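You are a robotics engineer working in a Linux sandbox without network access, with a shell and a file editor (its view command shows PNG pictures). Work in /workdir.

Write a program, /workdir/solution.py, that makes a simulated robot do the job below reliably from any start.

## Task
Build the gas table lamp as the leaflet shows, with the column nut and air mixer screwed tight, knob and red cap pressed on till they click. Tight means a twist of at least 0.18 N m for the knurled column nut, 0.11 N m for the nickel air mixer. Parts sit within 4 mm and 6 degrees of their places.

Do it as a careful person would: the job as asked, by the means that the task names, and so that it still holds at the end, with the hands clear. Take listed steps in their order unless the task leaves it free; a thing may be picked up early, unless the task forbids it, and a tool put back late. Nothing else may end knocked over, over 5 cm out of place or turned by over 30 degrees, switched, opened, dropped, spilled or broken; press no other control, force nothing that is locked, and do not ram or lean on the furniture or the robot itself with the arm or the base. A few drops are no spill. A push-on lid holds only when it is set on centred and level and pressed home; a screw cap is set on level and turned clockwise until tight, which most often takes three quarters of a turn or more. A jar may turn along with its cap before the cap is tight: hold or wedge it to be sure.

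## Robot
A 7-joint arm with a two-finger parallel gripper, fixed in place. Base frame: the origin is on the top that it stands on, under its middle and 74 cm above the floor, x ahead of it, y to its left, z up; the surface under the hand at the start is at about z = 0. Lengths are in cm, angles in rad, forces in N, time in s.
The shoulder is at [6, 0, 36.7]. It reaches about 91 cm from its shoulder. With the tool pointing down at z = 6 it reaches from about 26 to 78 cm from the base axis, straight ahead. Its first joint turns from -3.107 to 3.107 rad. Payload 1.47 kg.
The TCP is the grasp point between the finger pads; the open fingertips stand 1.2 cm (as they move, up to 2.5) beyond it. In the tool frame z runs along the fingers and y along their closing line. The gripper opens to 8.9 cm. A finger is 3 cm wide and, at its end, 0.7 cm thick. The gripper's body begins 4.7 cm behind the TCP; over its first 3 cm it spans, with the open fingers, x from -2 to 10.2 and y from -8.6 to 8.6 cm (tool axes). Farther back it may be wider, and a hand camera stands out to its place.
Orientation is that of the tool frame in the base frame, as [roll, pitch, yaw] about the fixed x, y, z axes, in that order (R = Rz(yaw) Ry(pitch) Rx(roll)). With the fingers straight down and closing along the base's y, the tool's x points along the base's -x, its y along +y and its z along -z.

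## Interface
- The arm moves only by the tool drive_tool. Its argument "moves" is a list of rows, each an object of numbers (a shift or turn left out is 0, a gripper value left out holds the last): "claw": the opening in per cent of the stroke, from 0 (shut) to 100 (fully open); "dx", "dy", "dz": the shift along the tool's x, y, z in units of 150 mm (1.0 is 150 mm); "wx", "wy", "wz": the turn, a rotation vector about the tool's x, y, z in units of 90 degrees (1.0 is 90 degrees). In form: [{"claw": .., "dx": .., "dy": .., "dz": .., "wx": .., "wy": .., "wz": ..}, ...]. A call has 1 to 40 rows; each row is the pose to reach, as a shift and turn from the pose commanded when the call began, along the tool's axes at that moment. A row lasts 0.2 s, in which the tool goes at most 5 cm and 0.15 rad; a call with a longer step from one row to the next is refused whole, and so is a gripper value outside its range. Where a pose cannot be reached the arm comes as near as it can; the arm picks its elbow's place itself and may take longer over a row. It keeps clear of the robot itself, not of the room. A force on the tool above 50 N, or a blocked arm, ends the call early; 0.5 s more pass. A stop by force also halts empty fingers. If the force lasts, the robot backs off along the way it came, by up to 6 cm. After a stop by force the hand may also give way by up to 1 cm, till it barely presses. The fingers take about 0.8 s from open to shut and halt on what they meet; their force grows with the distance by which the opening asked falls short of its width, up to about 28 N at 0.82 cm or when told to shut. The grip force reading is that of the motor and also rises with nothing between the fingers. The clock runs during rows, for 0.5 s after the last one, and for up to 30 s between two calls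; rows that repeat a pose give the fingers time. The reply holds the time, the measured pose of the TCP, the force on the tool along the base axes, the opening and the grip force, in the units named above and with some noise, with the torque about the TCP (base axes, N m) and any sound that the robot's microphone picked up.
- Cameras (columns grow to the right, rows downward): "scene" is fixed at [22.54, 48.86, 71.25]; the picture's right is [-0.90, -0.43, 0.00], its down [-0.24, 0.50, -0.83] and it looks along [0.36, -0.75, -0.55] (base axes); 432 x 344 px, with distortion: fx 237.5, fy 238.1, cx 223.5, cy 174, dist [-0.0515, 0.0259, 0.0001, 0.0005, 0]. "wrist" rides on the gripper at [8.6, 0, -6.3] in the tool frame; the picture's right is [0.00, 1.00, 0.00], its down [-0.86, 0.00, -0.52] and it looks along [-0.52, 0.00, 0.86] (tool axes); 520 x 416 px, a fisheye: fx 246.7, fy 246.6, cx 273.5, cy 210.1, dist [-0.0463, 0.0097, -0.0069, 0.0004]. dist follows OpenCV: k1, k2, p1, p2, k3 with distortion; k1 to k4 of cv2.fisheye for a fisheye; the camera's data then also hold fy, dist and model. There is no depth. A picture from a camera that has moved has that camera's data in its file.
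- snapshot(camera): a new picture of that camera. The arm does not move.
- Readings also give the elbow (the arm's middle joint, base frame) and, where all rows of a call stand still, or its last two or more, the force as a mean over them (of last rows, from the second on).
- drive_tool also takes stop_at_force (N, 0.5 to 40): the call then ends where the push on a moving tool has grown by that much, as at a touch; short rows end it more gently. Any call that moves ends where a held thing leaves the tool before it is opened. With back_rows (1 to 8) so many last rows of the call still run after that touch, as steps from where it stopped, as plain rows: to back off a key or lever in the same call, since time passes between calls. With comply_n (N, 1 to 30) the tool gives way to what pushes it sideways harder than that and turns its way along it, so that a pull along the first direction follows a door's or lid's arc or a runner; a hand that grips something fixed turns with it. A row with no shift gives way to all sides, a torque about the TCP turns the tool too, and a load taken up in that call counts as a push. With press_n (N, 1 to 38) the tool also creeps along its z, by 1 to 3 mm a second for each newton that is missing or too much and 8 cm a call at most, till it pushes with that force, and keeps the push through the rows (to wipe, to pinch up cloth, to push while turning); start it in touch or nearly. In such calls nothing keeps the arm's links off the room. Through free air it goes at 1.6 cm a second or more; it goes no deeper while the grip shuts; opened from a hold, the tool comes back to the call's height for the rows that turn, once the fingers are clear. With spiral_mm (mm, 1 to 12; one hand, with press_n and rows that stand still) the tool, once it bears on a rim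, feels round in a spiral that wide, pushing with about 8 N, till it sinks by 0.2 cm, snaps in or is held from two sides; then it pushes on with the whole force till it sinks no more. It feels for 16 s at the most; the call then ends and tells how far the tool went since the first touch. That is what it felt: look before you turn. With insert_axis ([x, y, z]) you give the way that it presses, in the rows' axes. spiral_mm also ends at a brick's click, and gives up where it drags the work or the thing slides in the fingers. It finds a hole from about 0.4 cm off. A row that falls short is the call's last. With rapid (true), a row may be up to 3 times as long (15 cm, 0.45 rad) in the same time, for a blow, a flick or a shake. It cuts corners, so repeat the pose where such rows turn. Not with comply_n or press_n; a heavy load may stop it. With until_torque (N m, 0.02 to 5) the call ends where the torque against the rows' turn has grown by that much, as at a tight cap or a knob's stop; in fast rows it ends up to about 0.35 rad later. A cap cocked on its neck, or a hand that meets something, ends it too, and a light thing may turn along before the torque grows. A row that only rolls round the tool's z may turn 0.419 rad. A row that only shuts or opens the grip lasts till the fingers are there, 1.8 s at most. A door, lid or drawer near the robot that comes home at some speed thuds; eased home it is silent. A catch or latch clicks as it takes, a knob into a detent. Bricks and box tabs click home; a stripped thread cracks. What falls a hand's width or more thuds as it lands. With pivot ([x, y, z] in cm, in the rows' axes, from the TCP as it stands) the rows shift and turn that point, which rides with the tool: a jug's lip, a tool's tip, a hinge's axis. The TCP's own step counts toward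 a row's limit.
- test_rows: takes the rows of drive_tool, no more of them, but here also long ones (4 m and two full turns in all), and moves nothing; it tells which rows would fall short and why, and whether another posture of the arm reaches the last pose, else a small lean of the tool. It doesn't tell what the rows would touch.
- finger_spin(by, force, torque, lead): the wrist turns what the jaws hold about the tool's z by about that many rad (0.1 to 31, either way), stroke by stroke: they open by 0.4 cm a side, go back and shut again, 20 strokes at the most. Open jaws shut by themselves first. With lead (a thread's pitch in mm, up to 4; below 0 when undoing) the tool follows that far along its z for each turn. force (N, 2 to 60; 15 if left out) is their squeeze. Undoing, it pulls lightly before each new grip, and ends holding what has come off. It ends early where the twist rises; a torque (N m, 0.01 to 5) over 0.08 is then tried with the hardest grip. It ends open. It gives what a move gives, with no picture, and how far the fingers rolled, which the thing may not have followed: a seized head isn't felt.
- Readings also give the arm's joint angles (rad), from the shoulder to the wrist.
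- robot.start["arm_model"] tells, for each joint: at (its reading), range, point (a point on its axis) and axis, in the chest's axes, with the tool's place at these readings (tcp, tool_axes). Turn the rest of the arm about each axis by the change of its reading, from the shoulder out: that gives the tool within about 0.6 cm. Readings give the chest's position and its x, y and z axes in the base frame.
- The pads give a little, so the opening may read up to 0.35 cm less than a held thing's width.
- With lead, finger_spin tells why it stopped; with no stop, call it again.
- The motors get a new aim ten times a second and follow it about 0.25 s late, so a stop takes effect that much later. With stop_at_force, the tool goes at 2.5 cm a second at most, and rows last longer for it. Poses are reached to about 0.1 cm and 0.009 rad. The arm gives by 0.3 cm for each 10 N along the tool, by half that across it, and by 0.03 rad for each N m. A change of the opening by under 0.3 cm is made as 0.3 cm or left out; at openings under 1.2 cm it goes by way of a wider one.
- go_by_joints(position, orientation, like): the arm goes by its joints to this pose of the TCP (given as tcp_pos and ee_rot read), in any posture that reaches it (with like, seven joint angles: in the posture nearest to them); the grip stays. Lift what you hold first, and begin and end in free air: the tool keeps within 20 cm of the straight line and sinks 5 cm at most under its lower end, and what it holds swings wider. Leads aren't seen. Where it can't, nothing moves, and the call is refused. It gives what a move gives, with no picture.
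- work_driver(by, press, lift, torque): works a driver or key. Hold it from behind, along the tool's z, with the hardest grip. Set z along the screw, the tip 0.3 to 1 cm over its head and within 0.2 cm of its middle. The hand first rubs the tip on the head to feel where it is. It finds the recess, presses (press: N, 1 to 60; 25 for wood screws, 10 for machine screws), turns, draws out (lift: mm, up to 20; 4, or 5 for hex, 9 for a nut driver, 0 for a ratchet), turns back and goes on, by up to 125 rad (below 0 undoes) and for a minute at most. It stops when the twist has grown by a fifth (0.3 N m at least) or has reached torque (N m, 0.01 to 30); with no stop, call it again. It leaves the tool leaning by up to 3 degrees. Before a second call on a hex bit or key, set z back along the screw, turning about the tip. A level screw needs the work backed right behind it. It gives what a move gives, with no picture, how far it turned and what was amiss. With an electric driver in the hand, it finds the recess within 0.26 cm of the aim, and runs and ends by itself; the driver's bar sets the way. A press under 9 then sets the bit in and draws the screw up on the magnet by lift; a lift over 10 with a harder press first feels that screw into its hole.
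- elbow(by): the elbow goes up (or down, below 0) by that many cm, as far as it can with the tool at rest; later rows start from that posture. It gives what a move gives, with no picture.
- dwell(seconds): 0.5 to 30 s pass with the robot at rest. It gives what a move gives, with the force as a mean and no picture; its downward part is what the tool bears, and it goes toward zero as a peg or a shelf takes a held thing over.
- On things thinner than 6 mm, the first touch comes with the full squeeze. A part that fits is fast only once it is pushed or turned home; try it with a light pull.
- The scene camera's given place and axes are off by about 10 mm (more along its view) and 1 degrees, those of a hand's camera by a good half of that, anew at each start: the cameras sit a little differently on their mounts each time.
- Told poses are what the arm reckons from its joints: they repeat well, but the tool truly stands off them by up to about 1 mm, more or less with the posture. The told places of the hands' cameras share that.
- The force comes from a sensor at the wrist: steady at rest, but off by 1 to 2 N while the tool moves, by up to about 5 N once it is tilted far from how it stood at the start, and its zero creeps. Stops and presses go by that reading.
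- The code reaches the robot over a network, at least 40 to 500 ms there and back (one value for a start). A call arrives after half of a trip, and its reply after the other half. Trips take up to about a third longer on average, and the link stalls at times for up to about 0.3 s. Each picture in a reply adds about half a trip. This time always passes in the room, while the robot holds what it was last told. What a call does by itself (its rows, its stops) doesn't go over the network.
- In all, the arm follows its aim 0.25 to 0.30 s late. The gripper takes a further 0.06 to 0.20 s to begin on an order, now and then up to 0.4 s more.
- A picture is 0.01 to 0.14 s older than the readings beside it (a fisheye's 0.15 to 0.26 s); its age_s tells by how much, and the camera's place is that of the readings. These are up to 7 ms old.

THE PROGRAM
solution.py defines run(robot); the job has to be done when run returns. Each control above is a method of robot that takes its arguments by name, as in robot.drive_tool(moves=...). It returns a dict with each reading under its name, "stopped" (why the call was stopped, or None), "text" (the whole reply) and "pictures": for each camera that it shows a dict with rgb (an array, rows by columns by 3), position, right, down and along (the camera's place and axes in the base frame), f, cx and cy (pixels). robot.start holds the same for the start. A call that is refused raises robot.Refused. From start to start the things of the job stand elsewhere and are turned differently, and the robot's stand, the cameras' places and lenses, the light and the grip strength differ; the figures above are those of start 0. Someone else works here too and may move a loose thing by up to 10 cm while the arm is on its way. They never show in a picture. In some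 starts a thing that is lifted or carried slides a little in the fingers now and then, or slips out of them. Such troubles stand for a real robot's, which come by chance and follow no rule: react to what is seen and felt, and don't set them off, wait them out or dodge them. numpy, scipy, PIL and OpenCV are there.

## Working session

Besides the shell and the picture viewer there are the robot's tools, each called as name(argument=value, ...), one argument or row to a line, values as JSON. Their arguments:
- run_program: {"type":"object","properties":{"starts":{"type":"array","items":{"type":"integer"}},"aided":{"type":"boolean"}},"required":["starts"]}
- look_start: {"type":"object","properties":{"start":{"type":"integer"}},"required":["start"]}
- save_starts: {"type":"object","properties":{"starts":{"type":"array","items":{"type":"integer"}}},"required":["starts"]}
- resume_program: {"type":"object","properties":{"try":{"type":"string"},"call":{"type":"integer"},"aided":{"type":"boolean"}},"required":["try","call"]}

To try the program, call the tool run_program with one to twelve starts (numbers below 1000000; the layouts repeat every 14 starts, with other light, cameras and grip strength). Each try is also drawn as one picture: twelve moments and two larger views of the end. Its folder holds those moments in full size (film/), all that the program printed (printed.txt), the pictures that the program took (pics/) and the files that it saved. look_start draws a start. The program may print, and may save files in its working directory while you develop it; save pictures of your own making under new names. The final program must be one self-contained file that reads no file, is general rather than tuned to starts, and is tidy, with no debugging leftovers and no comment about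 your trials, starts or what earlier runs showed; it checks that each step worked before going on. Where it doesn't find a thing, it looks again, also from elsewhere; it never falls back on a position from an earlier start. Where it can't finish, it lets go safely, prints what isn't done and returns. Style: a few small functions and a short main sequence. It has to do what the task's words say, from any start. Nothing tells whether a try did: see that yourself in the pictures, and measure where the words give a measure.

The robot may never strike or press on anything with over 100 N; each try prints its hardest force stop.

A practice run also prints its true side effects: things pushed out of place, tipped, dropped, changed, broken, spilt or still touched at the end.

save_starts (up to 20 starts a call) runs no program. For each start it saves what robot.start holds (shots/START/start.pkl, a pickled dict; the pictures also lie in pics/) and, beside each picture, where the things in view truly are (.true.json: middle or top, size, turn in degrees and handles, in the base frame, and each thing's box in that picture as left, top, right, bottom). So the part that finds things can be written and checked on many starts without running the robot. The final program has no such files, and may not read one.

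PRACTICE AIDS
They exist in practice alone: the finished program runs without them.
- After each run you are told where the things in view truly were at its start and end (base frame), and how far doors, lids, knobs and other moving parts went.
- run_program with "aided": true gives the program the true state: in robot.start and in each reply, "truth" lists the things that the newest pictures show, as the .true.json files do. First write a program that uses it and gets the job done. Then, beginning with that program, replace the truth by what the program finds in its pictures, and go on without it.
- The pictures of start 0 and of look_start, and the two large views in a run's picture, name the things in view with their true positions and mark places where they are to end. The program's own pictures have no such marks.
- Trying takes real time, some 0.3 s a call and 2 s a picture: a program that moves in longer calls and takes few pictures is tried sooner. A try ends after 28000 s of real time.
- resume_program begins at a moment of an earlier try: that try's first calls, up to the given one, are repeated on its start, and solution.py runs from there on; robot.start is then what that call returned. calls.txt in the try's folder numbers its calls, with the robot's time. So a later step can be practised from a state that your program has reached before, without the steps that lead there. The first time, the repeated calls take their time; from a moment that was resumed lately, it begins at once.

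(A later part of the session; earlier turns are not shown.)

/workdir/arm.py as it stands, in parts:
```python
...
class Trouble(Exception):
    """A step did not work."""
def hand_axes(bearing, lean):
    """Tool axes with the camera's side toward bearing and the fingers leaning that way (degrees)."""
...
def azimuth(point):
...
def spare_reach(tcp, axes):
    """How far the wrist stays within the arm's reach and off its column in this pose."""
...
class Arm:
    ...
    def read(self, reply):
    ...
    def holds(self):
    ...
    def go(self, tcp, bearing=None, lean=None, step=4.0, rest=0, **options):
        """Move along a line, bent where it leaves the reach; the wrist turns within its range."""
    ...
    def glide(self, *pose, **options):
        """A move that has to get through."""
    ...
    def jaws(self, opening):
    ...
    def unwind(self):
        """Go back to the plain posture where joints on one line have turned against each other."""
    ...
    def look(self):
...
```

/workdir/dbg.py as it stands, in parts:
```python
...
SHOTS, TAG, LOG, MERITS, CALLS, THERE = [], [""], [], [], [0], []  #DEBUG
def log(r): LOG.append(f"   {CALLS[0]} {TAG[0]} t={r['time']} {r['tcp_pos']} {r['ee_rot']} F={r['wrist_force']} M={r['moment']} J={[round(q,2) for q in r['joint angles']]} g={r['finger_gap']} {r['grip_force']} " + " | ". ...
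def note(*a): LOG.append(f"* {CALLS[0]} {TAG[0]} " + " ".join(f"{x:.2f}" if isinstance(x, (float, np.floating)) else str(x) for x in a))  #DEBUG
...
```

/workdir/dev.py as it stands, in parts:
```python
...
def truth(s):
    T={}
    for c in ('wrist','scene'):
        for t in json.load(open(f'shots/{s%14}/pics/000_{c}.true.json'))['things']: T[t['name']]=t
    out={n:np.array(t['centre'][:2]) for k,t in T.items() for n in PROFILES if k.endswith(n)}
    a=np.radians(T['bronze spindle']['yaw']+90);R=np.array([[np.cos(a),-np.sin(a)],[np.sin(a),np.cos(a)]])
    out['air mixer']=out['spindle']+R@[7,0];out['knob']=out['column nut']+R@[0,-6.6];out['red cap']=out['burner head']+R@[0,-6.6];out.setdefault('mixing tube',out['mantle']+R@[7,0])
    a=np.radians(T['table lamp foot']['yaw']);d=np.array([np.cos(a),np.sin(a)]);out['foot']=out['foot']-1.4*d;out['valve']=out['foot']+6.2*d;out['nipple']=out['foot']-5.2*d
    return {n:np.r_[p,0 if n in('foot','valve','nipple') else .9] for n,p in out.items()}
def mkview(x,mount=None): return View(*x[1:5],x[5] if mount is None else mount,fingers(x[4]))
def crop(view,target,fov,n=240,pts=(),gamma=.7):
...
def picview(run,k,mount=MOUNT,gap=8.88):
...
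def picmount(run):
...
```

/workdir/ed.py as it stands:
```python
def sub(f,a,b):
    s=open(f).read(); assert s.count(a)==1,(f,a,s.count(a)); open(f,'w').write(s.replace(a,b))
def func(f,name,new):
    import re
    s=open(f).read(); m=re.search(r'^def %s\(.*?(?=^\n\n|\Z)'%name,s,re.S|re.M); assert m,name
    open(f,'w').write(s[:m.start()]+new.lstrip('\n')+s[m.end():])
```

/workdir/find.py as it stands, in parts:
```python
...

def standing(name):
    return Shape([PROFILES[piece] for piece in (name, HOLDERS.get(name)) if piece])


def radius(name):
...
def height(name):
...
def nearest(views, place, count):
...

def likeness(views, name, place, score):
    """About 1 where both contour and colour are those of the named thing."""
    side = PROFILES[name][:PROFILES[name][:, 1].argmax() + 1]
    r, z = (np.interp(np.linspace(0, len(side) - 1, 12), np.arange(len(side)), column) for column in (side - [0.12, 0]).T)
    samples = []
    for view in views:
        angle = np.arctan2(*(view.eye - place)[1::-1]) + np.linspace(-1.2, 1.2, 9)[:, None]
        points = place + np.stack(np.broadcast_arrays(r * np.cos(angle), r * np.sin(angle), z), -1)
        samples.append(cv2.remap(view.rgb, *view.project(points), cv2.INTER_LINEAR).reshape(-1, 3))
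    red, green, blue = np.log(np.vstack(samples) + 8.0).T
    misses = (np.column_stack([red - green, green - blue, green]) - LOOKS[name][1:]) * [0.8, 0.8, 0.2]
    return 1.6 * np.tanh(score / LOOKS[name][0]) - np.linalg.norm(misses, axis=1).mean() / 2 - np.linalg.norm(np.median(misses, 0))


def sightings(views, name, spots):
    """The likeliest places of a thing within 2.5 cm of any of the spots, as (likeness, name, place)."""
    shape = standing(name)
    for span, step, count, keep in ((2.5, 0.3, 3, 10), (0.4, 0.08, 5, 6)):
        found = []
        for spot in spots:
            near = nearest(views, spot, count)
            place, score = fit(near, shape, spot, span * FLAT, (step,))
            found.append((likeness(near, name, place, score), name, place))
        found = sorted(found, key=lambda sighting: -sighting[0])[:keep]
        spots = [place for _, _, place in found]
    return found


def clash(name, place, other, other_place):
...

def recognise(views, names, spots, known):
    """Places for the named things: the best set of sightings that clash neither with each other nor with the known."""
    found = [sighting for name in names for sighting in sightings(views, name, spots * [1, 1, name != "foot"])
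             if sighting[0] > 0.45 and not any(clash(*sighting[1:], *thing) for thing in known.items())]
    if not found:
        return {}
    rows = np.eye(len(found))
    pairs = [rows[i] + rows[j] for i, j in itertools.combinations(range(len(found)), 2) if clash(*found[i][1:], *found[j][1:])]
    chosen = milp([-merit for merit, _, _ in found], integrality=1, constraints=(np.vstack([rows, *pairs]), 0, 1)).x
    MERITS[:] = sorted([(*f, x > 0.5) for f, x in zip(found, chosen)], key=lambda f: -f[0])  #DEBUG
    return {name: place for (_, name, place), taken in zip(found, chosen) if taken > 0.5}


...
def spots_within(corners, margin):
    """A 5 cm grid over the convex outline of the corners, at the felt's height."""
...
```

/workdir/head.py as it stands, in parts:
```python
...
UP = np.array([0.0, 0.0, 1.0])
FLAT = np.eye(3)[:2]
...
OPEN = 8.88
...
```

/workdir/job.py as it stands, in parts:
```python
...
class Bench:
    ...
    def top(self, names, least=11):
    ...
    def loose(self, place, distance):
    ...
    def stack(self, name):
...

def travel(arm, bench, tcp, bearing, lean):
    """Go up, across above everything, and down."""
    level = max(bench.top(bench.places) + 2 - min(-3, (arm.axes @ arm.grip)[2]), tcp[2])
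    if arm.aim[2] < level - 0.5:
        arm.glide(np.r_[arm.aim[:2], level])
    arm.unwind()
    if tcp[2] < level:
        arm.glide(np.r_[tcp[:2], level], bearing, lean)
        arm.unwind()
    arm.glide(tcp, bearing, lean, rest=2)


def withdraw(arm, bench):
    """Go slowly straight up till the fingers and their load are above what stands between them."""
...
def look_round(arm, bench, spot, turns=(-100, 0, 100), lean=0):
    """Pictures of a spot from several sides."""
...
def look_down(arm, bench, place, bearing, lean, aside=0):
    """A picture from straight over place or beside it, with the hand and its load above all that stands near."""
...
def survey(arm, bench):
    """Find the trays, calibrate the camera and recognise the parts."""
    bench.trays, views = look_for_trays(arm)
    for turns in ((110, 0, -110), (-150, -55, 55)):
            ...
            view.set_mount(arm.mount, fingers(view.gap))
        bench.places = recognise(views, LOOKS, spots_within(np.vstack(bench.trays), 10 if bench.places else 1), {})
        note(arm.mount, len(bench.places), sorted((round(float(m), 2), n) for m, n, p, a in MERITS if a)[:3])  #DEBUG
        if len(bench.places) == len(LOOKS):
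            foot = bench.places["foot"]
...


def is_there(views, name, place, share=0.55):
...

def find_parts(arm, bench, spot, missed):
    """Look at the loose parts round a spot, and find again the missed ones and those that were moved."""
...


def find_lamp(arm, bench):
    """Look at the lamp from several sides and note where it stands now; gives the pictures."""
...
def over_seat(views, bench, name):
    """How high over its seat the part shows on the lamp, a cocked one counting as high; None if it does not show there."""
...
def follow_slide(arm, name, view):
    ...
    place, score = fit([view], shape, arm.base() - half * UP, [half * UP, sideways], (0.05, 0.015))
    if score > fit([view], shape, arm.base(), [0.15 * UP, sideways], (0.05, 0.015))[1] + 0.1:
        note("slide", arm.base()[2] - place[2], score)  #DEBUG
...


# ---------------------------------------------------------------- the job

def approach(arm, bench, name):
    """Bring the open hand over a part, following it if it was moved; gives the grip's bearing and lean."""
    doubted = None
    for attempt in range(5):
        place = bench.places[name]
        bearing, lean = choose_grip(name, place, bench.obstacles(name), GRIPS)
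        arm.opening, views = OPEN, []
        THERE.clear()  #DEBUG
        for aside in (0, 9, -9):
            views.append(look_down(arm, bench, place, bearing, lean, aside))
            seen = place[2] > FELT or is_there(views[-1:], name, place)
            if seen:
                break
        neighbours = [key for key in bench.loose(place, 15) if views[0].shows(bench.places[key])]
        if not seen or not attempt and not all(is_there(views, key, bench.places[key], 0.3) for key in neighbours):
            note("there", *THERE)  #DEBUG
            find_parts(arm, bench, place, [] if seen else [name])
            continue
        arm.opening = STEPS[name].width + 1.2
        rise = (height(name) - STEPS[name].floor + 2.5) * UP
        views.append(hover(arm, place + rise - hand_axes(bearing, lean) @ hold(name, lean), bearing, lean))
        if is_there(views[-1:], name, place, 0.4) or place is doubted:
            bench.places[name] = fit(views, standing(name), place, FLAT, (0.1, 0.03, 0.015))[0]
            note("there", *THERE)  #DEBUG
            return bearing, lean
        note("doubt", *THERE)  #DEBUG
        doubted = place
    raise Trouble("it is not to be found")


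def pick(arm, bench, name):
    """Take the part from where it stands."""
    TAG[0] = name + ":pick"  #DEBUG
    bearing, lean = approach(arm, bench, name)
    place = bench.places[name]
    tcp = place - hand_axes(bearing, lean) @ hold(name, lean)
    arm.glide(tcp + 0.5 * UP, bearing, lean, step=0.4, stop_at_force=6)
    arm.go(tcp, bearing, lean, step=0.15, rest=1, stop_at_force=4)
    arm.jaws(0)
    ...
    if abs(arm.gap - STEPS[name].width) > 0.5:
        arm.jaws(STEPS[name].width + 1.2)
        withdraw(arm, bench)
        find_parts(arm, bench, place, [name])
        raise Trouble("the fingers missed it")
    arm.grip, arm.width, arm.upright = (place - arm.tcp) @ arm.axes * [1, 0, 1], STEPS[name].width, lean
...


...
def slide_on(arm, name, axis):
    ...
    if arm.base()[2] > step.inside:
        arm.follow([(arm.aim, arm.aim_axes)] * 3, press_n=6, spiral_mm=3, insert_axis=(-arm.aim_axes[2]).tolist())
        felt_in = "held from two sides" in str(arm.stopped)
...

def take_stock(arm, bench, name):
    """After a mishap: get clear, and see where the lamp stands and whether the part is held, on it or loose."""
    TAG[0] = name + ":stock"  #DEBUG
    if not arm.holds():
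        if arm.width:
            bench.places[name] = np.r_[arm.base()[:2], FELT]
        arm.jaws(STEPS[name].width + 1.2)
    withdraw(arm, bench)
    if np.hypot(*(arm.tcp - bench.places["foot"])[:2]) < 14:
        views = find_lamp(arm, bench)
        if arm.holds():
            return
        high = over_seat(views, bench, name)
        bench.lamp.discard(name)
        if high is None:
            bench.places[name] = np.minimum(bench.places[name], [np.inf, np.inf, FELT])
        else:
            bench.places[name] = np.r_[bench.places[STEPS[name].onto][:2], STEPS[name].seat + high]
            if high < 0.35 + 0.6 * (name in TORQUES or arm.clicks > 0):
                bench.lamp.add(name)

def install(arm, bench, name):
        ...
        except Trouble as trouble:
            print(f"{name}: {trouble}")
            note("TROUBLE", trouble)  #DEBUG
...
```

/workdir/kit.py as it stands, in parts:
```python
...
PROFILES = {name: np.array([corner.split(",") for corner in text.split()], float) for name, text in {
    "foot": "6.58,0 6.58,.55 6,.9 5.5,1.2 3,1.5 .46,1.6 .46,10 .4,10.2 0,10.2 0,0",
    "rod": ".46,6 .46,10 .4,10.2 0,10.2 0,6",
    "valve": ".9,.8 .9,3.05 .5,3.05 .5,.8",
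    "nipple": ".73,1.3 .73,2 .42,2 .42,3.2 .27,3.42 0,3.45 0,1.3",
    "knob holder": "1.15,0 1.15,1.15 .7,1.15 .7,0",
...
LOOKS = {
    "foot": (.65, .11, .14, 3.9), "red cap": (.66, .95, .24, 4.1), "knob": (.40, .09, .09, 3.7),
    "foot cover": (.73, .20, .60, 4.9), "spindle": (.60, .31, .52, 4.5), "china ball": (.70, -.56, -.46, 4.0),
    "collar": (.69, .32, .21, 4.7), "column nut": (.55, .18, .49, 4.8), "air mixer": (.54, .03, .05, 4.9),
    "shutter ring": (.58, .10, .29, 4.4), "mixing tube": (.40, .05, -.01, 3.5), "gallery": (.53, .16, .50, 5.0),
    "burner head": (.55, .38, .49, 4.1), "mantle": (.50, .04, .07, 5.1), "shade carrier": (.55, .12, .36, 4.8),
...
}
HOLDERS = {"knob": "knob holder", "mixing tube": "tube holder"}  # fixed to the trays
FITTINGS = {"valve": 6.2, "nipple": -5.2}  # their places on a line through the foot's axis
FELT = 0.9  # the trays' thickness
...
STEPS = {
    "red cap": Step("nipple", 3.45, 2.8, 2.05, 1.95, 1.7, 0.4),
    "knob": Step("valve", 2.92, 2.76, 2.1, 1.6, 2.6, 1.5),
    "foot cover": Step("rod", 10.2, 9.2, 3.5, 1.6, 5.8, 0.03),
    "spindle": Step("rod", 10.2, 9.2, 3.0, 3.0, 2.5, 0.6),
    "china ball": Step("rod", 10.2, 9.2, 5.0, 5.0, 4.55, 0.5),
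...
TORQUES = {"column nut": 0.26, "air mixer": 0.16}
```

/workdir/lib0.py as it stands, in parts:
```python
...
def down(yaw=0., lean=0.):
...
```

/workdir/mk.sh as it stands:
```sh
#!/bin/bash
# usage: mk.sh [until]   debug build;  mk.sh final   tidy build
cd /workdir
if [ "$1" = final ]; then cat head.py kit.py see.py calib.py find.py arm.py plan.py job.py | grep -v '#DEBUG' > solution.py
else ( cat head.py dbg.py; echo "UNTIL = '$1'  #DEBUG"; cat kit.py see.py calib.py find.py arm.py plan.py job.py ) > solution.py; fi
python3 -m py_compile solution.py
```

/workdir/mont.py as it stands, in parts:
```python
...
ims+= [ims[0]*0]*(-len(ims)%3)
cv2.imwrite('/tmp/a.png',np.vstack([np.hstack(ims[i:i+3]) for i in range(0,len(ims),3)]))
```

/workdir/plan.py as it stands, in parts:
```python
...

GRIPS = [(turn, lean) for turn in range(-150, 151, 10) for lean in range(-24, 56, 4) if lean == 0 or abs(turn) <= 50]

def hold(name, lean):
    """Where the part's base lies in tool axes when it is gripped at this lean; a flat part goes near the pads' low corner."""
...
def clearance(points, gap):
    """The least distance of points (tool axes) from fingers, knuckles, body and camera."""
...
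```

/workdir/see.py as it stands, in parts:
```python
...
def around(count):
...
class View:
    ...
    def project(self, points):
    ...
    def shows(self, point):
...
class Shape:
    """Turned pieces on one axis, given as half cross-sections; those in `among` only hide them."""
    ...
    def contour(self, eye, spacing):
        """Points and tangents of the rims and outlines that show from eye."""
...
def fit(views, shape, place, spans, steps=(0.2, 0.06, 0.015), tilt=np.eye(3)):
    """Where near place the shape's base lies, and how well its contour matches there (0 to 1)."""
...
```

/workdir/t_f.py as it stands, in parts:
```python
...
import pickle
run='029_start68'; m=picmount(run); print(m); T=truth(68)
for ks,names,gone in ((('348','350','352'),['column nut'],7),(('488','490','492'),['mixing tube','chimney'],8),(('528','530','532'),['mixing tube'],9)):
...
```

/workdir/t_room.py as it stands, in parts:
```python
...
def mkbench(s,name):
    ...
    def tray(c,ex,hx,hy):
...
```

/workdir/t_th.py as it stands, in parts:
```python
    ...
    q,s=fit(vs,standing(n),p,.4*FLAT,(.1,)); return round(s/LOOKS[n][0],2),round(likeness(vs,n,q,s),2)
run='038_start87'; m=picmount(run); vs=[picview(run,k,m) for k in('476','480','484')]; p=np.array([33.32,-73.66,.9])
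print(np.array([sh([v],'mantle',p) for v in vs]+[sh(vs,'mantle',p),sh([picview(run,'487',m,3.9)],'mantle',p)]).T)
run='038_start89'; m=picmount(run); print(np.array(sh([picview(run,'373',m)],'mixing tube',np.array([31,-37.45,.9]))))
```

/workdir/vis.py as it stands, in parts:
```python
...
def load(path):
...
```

```bash
cd /workdir && python3 - <<'EOF'
from ed import *
func('find.py','likeness','''
def likeness(views, name, place, score, tilt):
    """About 1 where both contour and colour are those of the named thing."""
    side = PROFILES[name][:PROFILES[name][:, 1].argmax() + 1]
    r, z = (np.interp(np.linspace(0, len(side) - 1, 12), np.arange(len(side)), column) for column in (side - [0.12, 0]).T)
    samples = []
    for view in views:
        angle = np.arctan2(*((view.eye - place) @ tilt)[1::-1]) + np.linspace(-1.2, 1.2, 9)[:, None]
        points = place + np.stack(np.broadcast_arrays(r * np.cos(angle), r * np.sin(angle), z), -1) @ tilt.T
        samples.append(cv2.remap(view.rgb, *view.project(points), cv2.INTER_LINEAR).reshape(-1, 3))
    red, green, blue = np.log(np.vstack(samples) + 8.0).T
    misses = (np.column_stack([red - green, green - blue, green]) - LOOKS[name][1:]) * [0.8, 0.8, 0.2]
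    return 1.6 * np.tanh(score / LOOKS[name][0]) - np.linalg.norm(misses, axis=1).mean() / 2 - np.linalg.norm(np.median(misses, 0))


def ways_to_lie(name):
    """Headings of its top and tilts in which a fallen part comes to rest: those where its middle is lowest."""
    (r, z), moments = PROFILES[name].T, cv2.moments(np.float32(PROFILES[name]))
    middle = [np.max(r * abs(np.sin(tilt)) + (moments["m11"] / moments["m10"] - z) * np.cos(tilt)) for tilt in around(360)]
    tilts = [tilt for tilt in range(45, 175) if middle[tilt - 1] > middle[tilt] <= middle[tilt + 1]]
    return [*itertools.product(range(0, 360, 15), tilts), (0, 180)]


def sight(views, guess, span, step):
    """The best sighting near a guessed one."""
    tilt = Rotation.from_euler("yz", [guess.tilt, guess.heading], degrees=True).as_matrix()
    base = -np.r_[height(guess.name) / 2 * tilt[:2, 2], np.min(PROFILES[guess.name] @ tilt[2, ::2])]
    shape = Shape([PROFILES[guess.name]]) if guess.tilt else standing(guess.name)
    place, score = fit(views, shape, guess.place + base, span * FLAT, (step,), tilt)
    return guess._replace(place=place - base, merit=likeness(views, guess.name, place, score, tilt) - 0.1 * (guess.tilt > 0))
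''')
func('find.py','sightings','''
def sightings(views, name, spots, ways, known):
    """The likeliest sightings of a thing within 2.5 cm of any of the spots, clear of the known things."""
    found = [Sighting(0, name, spot, *way) for spot in spots * [1, 1, name != "foot"] for way in ways]
    for span, step, count, keep in ((2.5, 0.3, 3, 10), (0.4, 0.08, 5, 6)):
        found = [sight(nearest(views, guess.place, count), guess, span, step) for guess in found]
        found = sorted((one for one in found if is_free(name, one.place, known)), key=lambda one: -one.merit)[:keep]
    return [one for one in found if one.merit > 0.45]
''')
func('find.py','recognise','''
def is_free(name, place, known):
    return not any(clash(name, place, *thing) for thing in known.items() if thing[0] != name)


def best_set(found):
    """The likeliest set of sightings that do not clash with each other."""
    if not found:
        return []
    rows = np.eye(len(found))
    pairs = [rows[i] + rows[j] for (i, a), (j, b) in itertools.combinations(enumerate(found), 2)
             if clash(a.name, a.place, b.name, b.place)]
    chosen = milp([-one.merit for one in found], integrality=1, constraints=(np.vstack([rows, *pairs]), 0, 1)).x
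    return list(itertools.compress(found, chosen > 0.5))
''')
sub('find.py','''def standing(name):''','''# place is the point on the ground under the thing's middle; tilt is 0 for one that stands.
Sighting = collections.namedtuple("Sighting", "merit name place heading tilt")
STANDS = [(0, 0)]


def standing(name):''')
EOF
cat > t_ly.py <<'EOF'
exec(open('dev.py').read())
ims=[]
for run,s,n,ks,g in (('038_start87',87,'mantle',('118','121','123'),[33.3,-73.6]),('038_start89',89,'mixing tube',('366','368','370'),[31,-37.4]),('029_start68',68,'column nut',('304','306','308'),[21.3,-67.2])):
    m=picmount(run); vs=[picview(run,k,m,3.8 if s==89 else 8.88) for k in ks]; T=truth(s); order=list(STEPS)
    known={k:p for k,p in T.items() if k not in order[:order.index(n if s!=87 else 'knob')] and k!=n}; known.update({h:T[k] for k,h in HOLDERS.items()})
    sp=spots_within([g],14); sp=np.vstack([sp,sp*[1,1,0]])
    for w in (STANDS,ways_to_lie(n)):
        t=time.time(); F=sightings(vs,n,sp,w,known); print(n,round(time.time()-t),*[f'{f.merit:.2f} {f.place} {f.heading} {f.tilt};' for f in F[:4]])
    if F: ims+=[crop(v,F[0].place+UP,9,170) for v in vs]
cv2.imwrite('/tmp/a.png',np.hstack(ims))
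EOF
python3 t_ly.py
```

```text
mantle 0 0.75 [ 35.705 -72.9     0.   ] 0 0; 0.74 [ 35.705 -72.892   0.   ] 0 0; 0.73 [ 35.705 -72.812   0.9  ] 0 0; 0.56 [ 37.18  -72.267   0.   ] 0 0;
mantle 6 0.89 [ 37.035 -72.42    0.9  ] 15 94; 0.89 [ 37.035 -72.42    0.9  ] 15 94; 0.84 [ 37.1   -72.427   0.9  ] 15 94; 0.62 [ 36.955 -72.188   0.9  ] 30 94;
mixing tube 0
mixing tube 13
column nut 0
column nut 9 0.50 [ 23.438 -64.295   0.9  ] 45 129; 0.47 [ 23.59  -64.455   0.9  ] 30 129; 0.45 [ 23.277 -64.295   0.9  ] 60 129;
```

View /tmp/a.png

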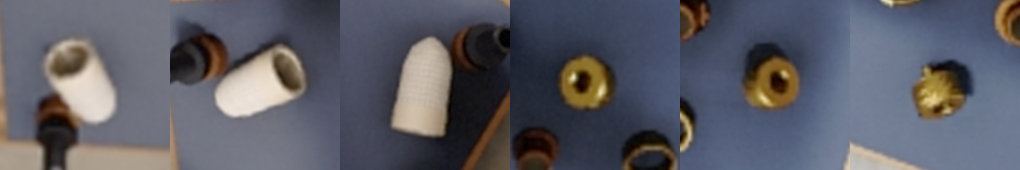

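```bash
cd /workdir && cat > t_l2.py <<'EOF'
exec(open('dev.py').read())
ims=[]
for run,s,n,ks,g,ts in (('038_start89',89,'mixing tube',('366','368','370'),[21.5,-39.8,0],[90]),('029_start68',68,'column nut',('304','306','308'),[23.4,-64.3,.9],[124,129,134])):
    m=picmount(run); vs=[picview(run,k,m,2.6 if s==89 else 8.88) for k in ks]
    F=sorted([sight(vs,Sighting(0,n,np.array(g),h,t),.6,.08) for h in range(0,360,5) for t in ts],key=lambda f:-f.merit)
    print(*[f'{f.merit:.2f} {f.place} {f.heading} {f.tilt};' for f in F[:4]]); f=F[0]
    tilt = Rotation.from_euler("yz", [f.tilt, f.heading], degrees=True).as_matrix()
    base = f.place-np.r_[height(n) / 2 * tilt[:2, 2], np.min(PROFILES[n] @ tilt[2, ::2])]; sh=Shape([PROFILES[n]])
    print([round(fit([v],sh,base,.05*FLAT,(.05,),tilt)[1],2) for v in vs],[round(likeness([v],n,base,0,tilt),2) for v in vs])
    ims+=[crop(v,f.place+UP,7,220,[base+sh.contour((v.eye-base)@tilt,.25)[0]@tilt.T]) for v in vs]
cv2.imwrite('/tmp/a.png',np.hstack(ims))
EOF
python3 t_l2.py | sed 's/np.float[0-9]*//g'
```

```text
0.17 [ 21.575 -39.725   0.   ] 30 90; 0.16 [ 21.575 -39.725   0.   ] 35 90; 0.07 [ 21.65 -39.65   0.  ] 25 90; 0.04 [ 21.575 -39.725   0.   ] 40 90;
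[(0.12), (0.2), (0.1)] [(-0.28), (-0.36), (-0.31)]
0.62 [ 23.475 -64.375   0.9  ] 45 134; 0.58 [ 23.475 -64.375   0.9  ] 40 134; 0.55 [ 23.25  -64.225   0.9  ] 65 134; 0.55 [ 23.4 -64.3   0.9] 50 134;
[(0.7), (0.62), (0.36)] [(-0.21), (-0.66), (-0.49)]
```

View /tmp/a.png

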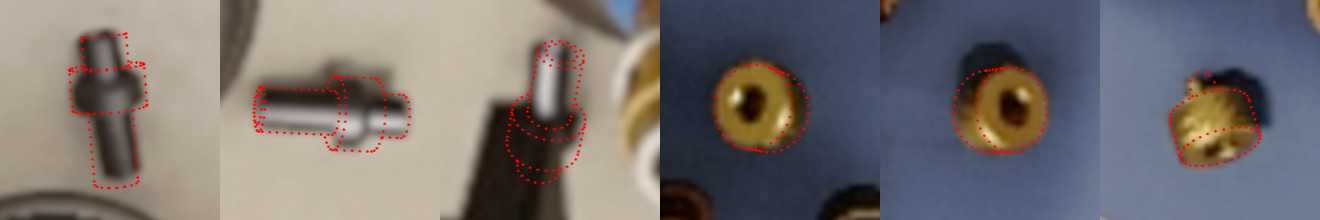

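```bash
cd /workdir && python3 - <<'EOF'
from ed import *
func('find.py','ways_to_lie','''
def ways_to_lie(name):
    """Headings of its top, and tilts, in which a fallen part may rest: on a side of its hull or upside down."""
    dr, dz = np.diff(cv2.convexHull(np.float32(PROFILES[name]))[:, 0], axis=0).T
    tilts = np.degrees(np.arctan2(dz, dr)) % 180
    return [*itertools.product(range(0, 360, 12), set(tilts[np.abs(dz) > 0.5].round())), (0, 180)]
''')
sub('find.py','''    dr, dz = np.diff(cv2.convexHull(np.float32(PROFILES[name]))[:, 0], axis=0).T
    tilts = np.degrees(np.arctan2(dz, dr)) % 180
    return [*itertools.product(range(0, 360, 12), set(tilts[np.abs(dz) > 0.5].round())), (0, 180)]''','''    hull = cv2.convexHull(np.float32(PROFILES[name]))[:, 0]
    tilts = [np.degrees(np.arctan2(dz, dr)) for dr, dz in hull - np.roll(hull, 1, 0) if dz > 0.5]
    return [*itertools.product(range(0, 360, 12), tilts), (0, 180)]''')
sub('find.py','- 0.1 * (guess.tilt > 0))','- guess.tilt / 1800)')
sub('plan.py','abs(turn) <= 50]','abs(turn) <= 60]')
sub('plan.py','GRIPS = [(turn, lean) for turn in range(-150, 151, 10) for lean in range(-24, 56, 4) if','LEANS = range(-24, 56, 4)\nGRIPS = [(turn, lean) for turn in range(-150, 151, 10) for lean in LEANS if')
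func('plan.py','choose_grip','''
def room(name, place, bearing, lean, obstacles):
    """The room round the hand at a grip, up to 1 cm; a lack of it counts fourfold, and out of reach there is none at all."""
    axes = hand_axes(bearing, lean)
    tcp = place - axes @ hold(name, lean)
    if spare_reach(tcp, axes) < 0.3:
        return -np.inf
    near = obstacles[np.abs(obstacles - place).max(1) < 25]
    return np.interp(clearance((near - tcp) @ axes, STEPS[name].width + 1.2), [-5, 0.2, 1], [-20.6, 0.2, 1])


def choose_grip(name, place, obstacles, choices):
    """Bearing and lean of the most upright of the (turn, lean) choices that leaves room round the hand."""
    merit, turn, lean = max((room(name, place, azimuth(place) + turn, lean, obstacles)
                             - abs(lean) / 60 - 0.4 * (lean != 0) - abs(turn) / 900, turn, lean) for turn, lean in choices)
    if merit == -np.inf:
        raise Trouble("it is out of reach")
    note("grip", float(turn), lean, "room", room(name, place, azimuth(place) + turn, lean, obstacles))  #DEBUG
    return azimuth(place) + turn, lean
''')
func('job.py','travel','''
def travel(arm, bench, tcp, bearing, lean):
    """Go up, across above everything, and carefully down."""
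    level = max(bench.top(bench.places) + 2 - min(-3, (arm.axes @ arm.grip)[2]), tcp[2])
    if arm.aim[2] < level - 0.5:
        arm.glide(np.r_[arm.aim[:2], level])
    arm.unwind()
    arm.glide(np.r_[tcp[:2], level], bearing, lean, rest=2)
    if tcp[2] < level:
        arm.unwind()
        arm.glide(tcp, bearing, lean, rest=1, stop_at_force=10)
''')
sub('job.py','''    arm.glide(tcp, bearing, lean, rest=2)
    return arm.look()''','''    arm.glide(tcp, bearing, lean, rest=1, stop_at_force=10)
    return arm.look()''')
sub('job.py','''        bench.places = recognise(views, LOOKS, spots_within(np.vstack(bench.trays), 10 if bench.places else 1), {})
        note(arm.mount, len(bench.places), sorted((round(float(m), 2), n) for m, n, p, a in MERITS if a)[:3])  #DEBUG
''','''        spots = spots_within(np.vstack(bench.trays), 10 if bench.places else 1)
        found = best_set([one for name in LOOKS for one in sightings(views, name, spots, STANDS, {})])
        bench.places = {one.name: one.place for one in found}
        note(arm.mount, len(bench.places), sorted((round(float(f.merit), 2), f.name) for f in found)[:3])  #DEBUG
''')
func('job.py','find_parts','''
def find_parts(arm, bench, spot, missed=None):
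    """Look round a spot for a missed part and for those that no longer stand where they did; gives the sightings."""
    views, found = look_round(arm, bench, spot), []
    lost = {name: bench.places[name] for name in bench.loose(spot, 28) if not is_there(views, name, bench.places[name])}
    lost.update({missed: spot} if missed else {})
    known = {name: place for name, place in bench.places.items() if name not in lost and place[2] < 5}
    for name, place in lost.items():
        spots = spots_within([place[:2]], 18 if name == missed else 13)
        for ways in (STANDS, ways_to_lie(name)):
            found += sightings(views, name, np.vstack([spots, spots * [1, 1, 0]]), ways, known)
    found = best_set(found)
    note("search", lost, [(f.name, f.place, round(float(f.merit), 2), f.heading, int(f.tilt)) for f in found])  #DEBUG
    bench.places.update({one.name: one.place for one in found})
    return found
''')
sub('job.py','''    if score > fit([view], shape, arm.base(), [0.15 * UP, sideways], (0.05, 0.015))[1] + 0.1:''','''    if score > fit([view], shape, arm.base(), [0.1 * UP, sideways, 3 * np.cross(UP, sideways)], (0.05, 0.015))[1] + 0.1:''')
sub('job.py','spiral_mm=3','spiral_mm=4')
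sub('job.py','''# ---------------------------------------------------------------- the job
''','''# ---------------------------------------------------------------- the job

def stand_up(arm, bench, fallen):
    """Take a fallen part across its axis and set it down on a free spot of the trays, as nearly upright as the hand leans."""
    name, obstacles = fallen.name, bench.obstacles(fallen.name)
    low = (0.15 - STEPS[name].floor) * UP  # brings the fingertips down to the ground
    grips = [(fallen.heading + 90 - 90 * way, lean, np.clip(lean + way * fallen.tilt, -28, 60)) for way in (1, -1) for lean in LEANS]
    merit, bearing, lean, after = max((room(name, fallen.place + low, *grip[:2], obstacles) + abs(grip[2] - grip[1]) / 90, *grip)
                                      for grip in grips)
    if merit < -1:
        raise Trouble("it has fallen where the hand cannot take it")
    spot = max((spot for tray in bench.trays for spot in spots_within(tray, -4)),
               key=lambda spot: room(name, spot + low, azimuth(spot), after, obstacles)
               + np.log(np.hypot(*(obstacles - spot).T[:2]).min()))
    note("stand up", bearing - azimuth(fallen.place), lean, after, merit, spot)  #DEBUG
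    arm.opening = min(2 * radius(name) + 1.4, OPEN)
    travel(arm, bench, fallen.place + low - hand_axes(bearing, lean) @ hold(name, lean), bearing, lean)
    arm.jaws(0)
    arm.grip, tcp = (height(name) + 2.5) * UP, spot + low - hand_axes(azimuth(spot), after) @ hold(name, after)
    arm.glide(arm.aim + 4 * UP, step=0.6)
    travel(arm, bench, tcp + (max(height(name) / 2, radius(name)) + 2) * UP, azimuth(spot), after)
    arm.go(tcp, step=0.1, stop_at_force=3)
    arm.jaws(min(2 * radius(name) + 1.4, OPEN))
    bench.places[name] = spot
    withdraw(arm, bench)


def search(arm, bench, name):
    """Find a part again, round its last place and then all over the bench."""
    for spot in (bench.places[name], *(np.r_[tray.mean(0), FELT] for tray in bench.trays), bench.places["foot"]):
        for one in find_parts(arm, bench, spot, name):
            if one.name == name:
                return one
    raise Trouble("it is not to be found")


def recover(arm, bench, name):
    """Find a part again, and stand it up if it has fallen over."""
    for _ in range(4):
        found = search(arm, bench, name)
        if not found.tilt:
            return
        print(f"{name}: it has fallen over")
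        stand_up(arm, bench, found)
    raise Trouble("it does not stay upright")

''')
sub('job.py','''        arm.opening, views = OPEN, []
        THERE.clear()  #DEBUG
        for aside in (0, 9, -9):
            views.append(look_down(arm, bench, place, bearing, lean, aside))
            seen = place[2] > FELT or is_there(views[-1:], name, place)
            if seen:
                break
        neighbours = [key for key in bench.loose(place, 15) if views[0].shows(bench.places[key])]
        if not seen or not attempt and not all(is_there(views, key, bench.places[key], 0.3) for key in neighbours):
            note("there", *THERE)  #DEBUG
            find_parts(arm, bench, place, [] if seen else [name])
            continue
''','''        arm.opening, asides = OPEN, (9, -9, 0) if attempt or name in DARK else (0,)
        THERE.clear()  #DEBUG
        views = [look_down(arm, bench, place, bearing, lean, aside) for aside in asides]
        if place[2] <= FELT and not any(is_there([view], name, place) for view in views):
            recover(arm, bench, name)
            continue
        neighbours = [key for key in bench.loose(place, 15) if views[-1].shows(bench.places[key])]
        if not attempt and not all(is_there(views, key, bench.places[key], 0.3) for key in neighbours):
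            note("there", *THERE)  #DEBUG
            find_parts(arm, bench, place)
            continue
''')
sub('kit.py','HOLDERS = {','DARK = ("knob", "mixing tube")  # hard to make out in the hand\'s shadow\nHOLDERS = {')
sub('job.py','''        arm.jaws(STEPS[name].width + 1.2)
        withdraw(arm, bench)
        find_parts(arm, bench, place, [name])
        raise Trouble("the fingers missed it")''','''        raise Trouble("the fingers missed it")''')
func('job.py','take_stock','''
def take_stock(arm, bench, name):
    """After a mishap: get clear, and see where the lamp stands and whether the part is held, on it or loose."""
    TAG[0] = name + ":stock"  #DEBUG
    if not arm.holds():
        if arm.width:
            bench.places[name] = np.r_[arm.base()[:2], FELT]
        arm.jaws(max(arm.opening, STEPS[name].width + 1.2))
    withdraw(arm, bench)
    views = find_lamp(arm, bench) if name in bench.lamp or "foot" in bench.near(arm.tcp, 14) else None
    if arm.holds():
        return
    high = views and over_seat(views, bench, name)
    bench.lamp.discard(name)
    if high is None:
        return recover(arm, bench, name)
    bench.places[name] = np.r_[bench.places[STEPS[name].onto][:2], STEPS[name].seat + high]
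    if high < 0.35 + 0.6 * (name in TORQUES or arm.clicks > 0):
        bench.lamp.add(name)
''')
EOF
python3 t_ly.py | sed 's/\.[0-9]\{5,\}//g'; cat > t_89b.py <<'EOF'
__name__='x'
exec(open('t_room.py').read())
run='038_start89'; m=picmount(run); b=mkbench(89,'mixing tube'); SHOTS.append([None]*8)
for ks in (['356'],['358','360','362'],['366','368','370']):
    print(over_seat([picview(run,k,m,2.6) for k in ks],b,'mixing tube'),LOG[-1])
EOF
python3 t_89b.py
```

```text
mantle 0 0.75 [ 35.705 -72.9     0.   ] 0 0; 0.74 [ 35.705 -72.892   0.   ] 0 0; 0.73 [ 35.705 -72.812   0.9  ] 0 0; 0.56 [ 37.18  -72.267   0.   ] 0 0;
mantle 25 1.04 [ 36.955 -72.267   0.9  ] 24 89; 0.99 [ 36.955 -72.267   0.9  ] 24 93; 0.77 [ 36.955 -72.5     0.9  ] 12 93; 0.77 [ 36.955 -72.5     0.9  ] 12 93;
mixing tube 1
mixing tube 27
column nut 0
column nut 17 0.52 [ 23.438 -64.295   0.9  ] 48 129; 0.52 [ 23.518 -64.455   0.9  ] 36 129; 0.48 [ 23.277 -64.295   0.9  ] 60 129; 0.47 [ 23.205 -64.222   0.9  ] 72 129;
None * 0  over seat -0.30 0.38 0 []
None * 0  over seat 0.50 0.10 0 []
None * 0  over seat 0.50 0.09 0 []
```

```bash
cd /workdir && sed -i 's/\[21.5,-39.8,0\],\[90\]/[21.5,-39.8,0],[64,80,90,101,110]/' t_l2.py && python3 t_l2.py | sed 's/np.float[0-9]*//g' | head -2
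```

```text
0.47 [ 21.5   -39.725   0.   ] 35 101; 0.35 [ 21.425 -39.95    0.   ] 35 64; 0.32 [ 21.575 -39.725   0.   ] 40 101; 0.30 [ 21.35  -39.875   0.   ] 30 64;
[(0.26), (0.24), (0.19)] [(-0.26), (-0.37), (-0.31)]
```

View /tmp/a.png

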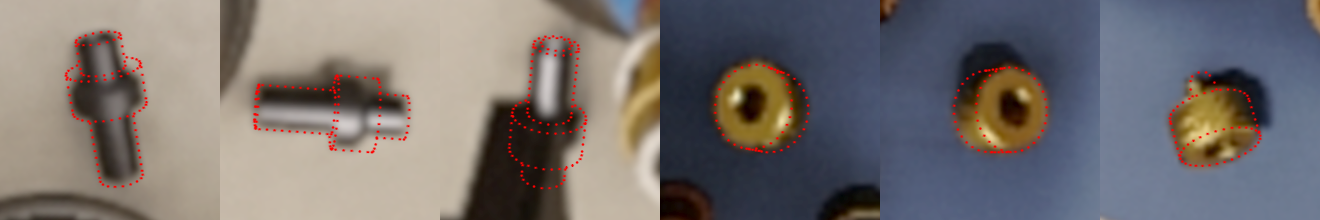

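```bash
cd /workdir && cat > t_fp.py <<'EOF'
exec(open('dev.py').read()); exec(open('find.py').read().replace('merit > 0.45','merit > 0'))
import random
s=int(sys.argv[1]); random.seed(s)
S=[x for x in pickle.load(open(f'runs/037_start{s}/shots.pkl','rb'))]; m=S[-1][5]; S=[x for x in S if x[0]==''][-10:]
T=truth(s)
for n in list(STEPS)[s%2::2]:
    if radius(n)>4: continue
    vs=[mkview(x,m) for x in (S[-3:] if T[n][1]<-40 else S[:3])]
    known={k:p for k,p in T.items() if k!=n}; known.update({h:T[k] for k,h in HOLDERS.items()})
    sp=spots_within([T[n][:2]],18); sp=np.vstack([sp,sp*[1,1,0]]); t=time.time()
    a=sightings(vs,n,sp,STANDS,known); b=sightings(vs,n,np.array([T[n]]),ways_to_lie(n),known)
    PROFILES['x']=PROFILES[n]; c=sightings(vs,n,sp,ways_to_lie(n),{**known,'x':T[n]})
    print(n,len(ways_to_lie(n)),round(time.time()-t),f'true {a[0].merit:.2f}',*[f'{k} {f[0].merit:.2f} {f[0].tilt:.0f}' for k,f in (('self',b),('else',c)) if f],c[0].place.round() if c and c[0].merit>.25 else '',flush=True)
EOF
(OMP_NUM_THREADS=1 timeout 570 python3 t_fp.py 68 > /tmp/o1 & OMP_NUM_THREADS=1 timeout 570 python3 t_fp.py 79 > /tmp/o2; wait); cat /tmp/o1 /tmp/o2
```

```text
red cap 31 11 true 0.89 self 0.46 90 
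foot cover 31 19 true 1.06 self 0.64 180 
china ball 121 45 true 0.97 self 0.62 36 
column nut 61 28 true 1.01 self 0.66 129 
shutter ring 31 17 true 0.99 self 0.65 180 else 0.20 89 
gallery 31 28 true 1.08 self 0.67 180 
mantle 121 57 true 1.04 self 0.50 180 else 0.44 110 [ 19. -67.   0.]
chimney 31 16 true 1.27 self 1.18 180 else 0.54 90 [ 32. -49.   1.]
shade crown 31 26 true 1.11 self 0.62 180 else 0.21 90 
knob 61 30 true 1.10 self 0.47 65 else 0.54 90 [ 25. -86.   0.]
spindle 61 40 true 0.99 self 0.82 180 
collar 31 16 true 0.97 self 0.80 180 else 0.06 89 
air mixer 31 16 true 1.14 self 0.44 180 else 0.26 100 [ 28. -50.   0.]
mixing tube 91 45 true 0.71 self 0.19 64 else 0.24 64 
burner head 31 17 true 1.02 self 0.44 180 else 0.11 180 
smoke cowl 61 38 true 0.99 self 0.34 58 else 0.03 58 
```

```bash
cd /workdir && python3 - <<'EOF'
from ed import *
sub('find.py','- guess.tilt / 1800)','- 0.1 * (guess.tilt == 180))')
sub('job.py','''    for name, place in lost.items():
        spots = spots_within([place[:2]], 18 if name == missed else 13)
        for ways in (STANDS, ways_to_lie(name)):
            found += sightings(views, name, np.vstack([spots, spots * [1, 1, 0]]), ways, known)
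''','''    spots = np.vstack([spots_within(np.vstack(bench.trays), 7) * [1, 1, on_felt] for on_felt in (0, 1)])
    for name, place in lost.items():
        near = spots[np.hypot(*(spots - place).T[:2]) < 17]
        found += sightings(views, name, near, STANDS, known)
        found += sightings(views, name, near, ways_to_lie(name), known) if name == missed else []
''')
EOF
cat > topple.sh <<'XEOF'
cd /workdir; ./mk.sh "$1" && SKIP="$2" python3 - <<'EOF'
from ed import *
import re,os
s=open('solution.py').read()
f=re.search(r'^def stand_up\(.*?(?=^\n\n)',s,re.S|re.M)[0].replace('stand_up','lay_down').replace('azimuth(spot)','(azimuth(spot)+TW)').replace('"stand up"','"lay"').replace('.min()))','.min())+RNG.uniform(0,.6))').replace('    name, obs','    TW=RNG.uniform(-90,90)\n    name, obs')
sub('solution.py','''                take_stock(arm, bench, name)
''','''                take_stock(arm, bench, name)
            elif radius(name) < 2.5 and name not in SKIP and RNG.uniform() < 0.5:
                TAG[0] = name + ":lay"
                b, l = approach(arm, bench, name)
                lay_down(arm, bench, Sighting(1, name, bench.places[name], b, 90))
                raise Trouble("laid")
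''')
open('solution.py','a').write('\n\n'+f+'\nRNG=np.random.default_rng()\nSKIP=%r\n'%os.environ['SKIP'])
sub('solution.py','''            print(f"{name}: {trouble}")''','''            pass''')
sub('solution.py','''print(f"{name}: it has fallen over")''','''pass''')
EOF
XEOF
cat > tp.sh <<'EOF'
for d in runs/$1*; do echo == $d; grep -h '^\*' $d/log.txt | grep 'search\|stand up\|TROUBLE' | grep -v laid | sed 's/{.*}//; s/array\|np.float64//g; s/:stock//' | tr -d "'[](),*" | tr -s ' ' | sed 's/\(\.[0-9]\)[0-9]/\1/g' | cut -c1-110; done
EOF
bash topple.sh "" "knob"
```

```text
(no output)
```

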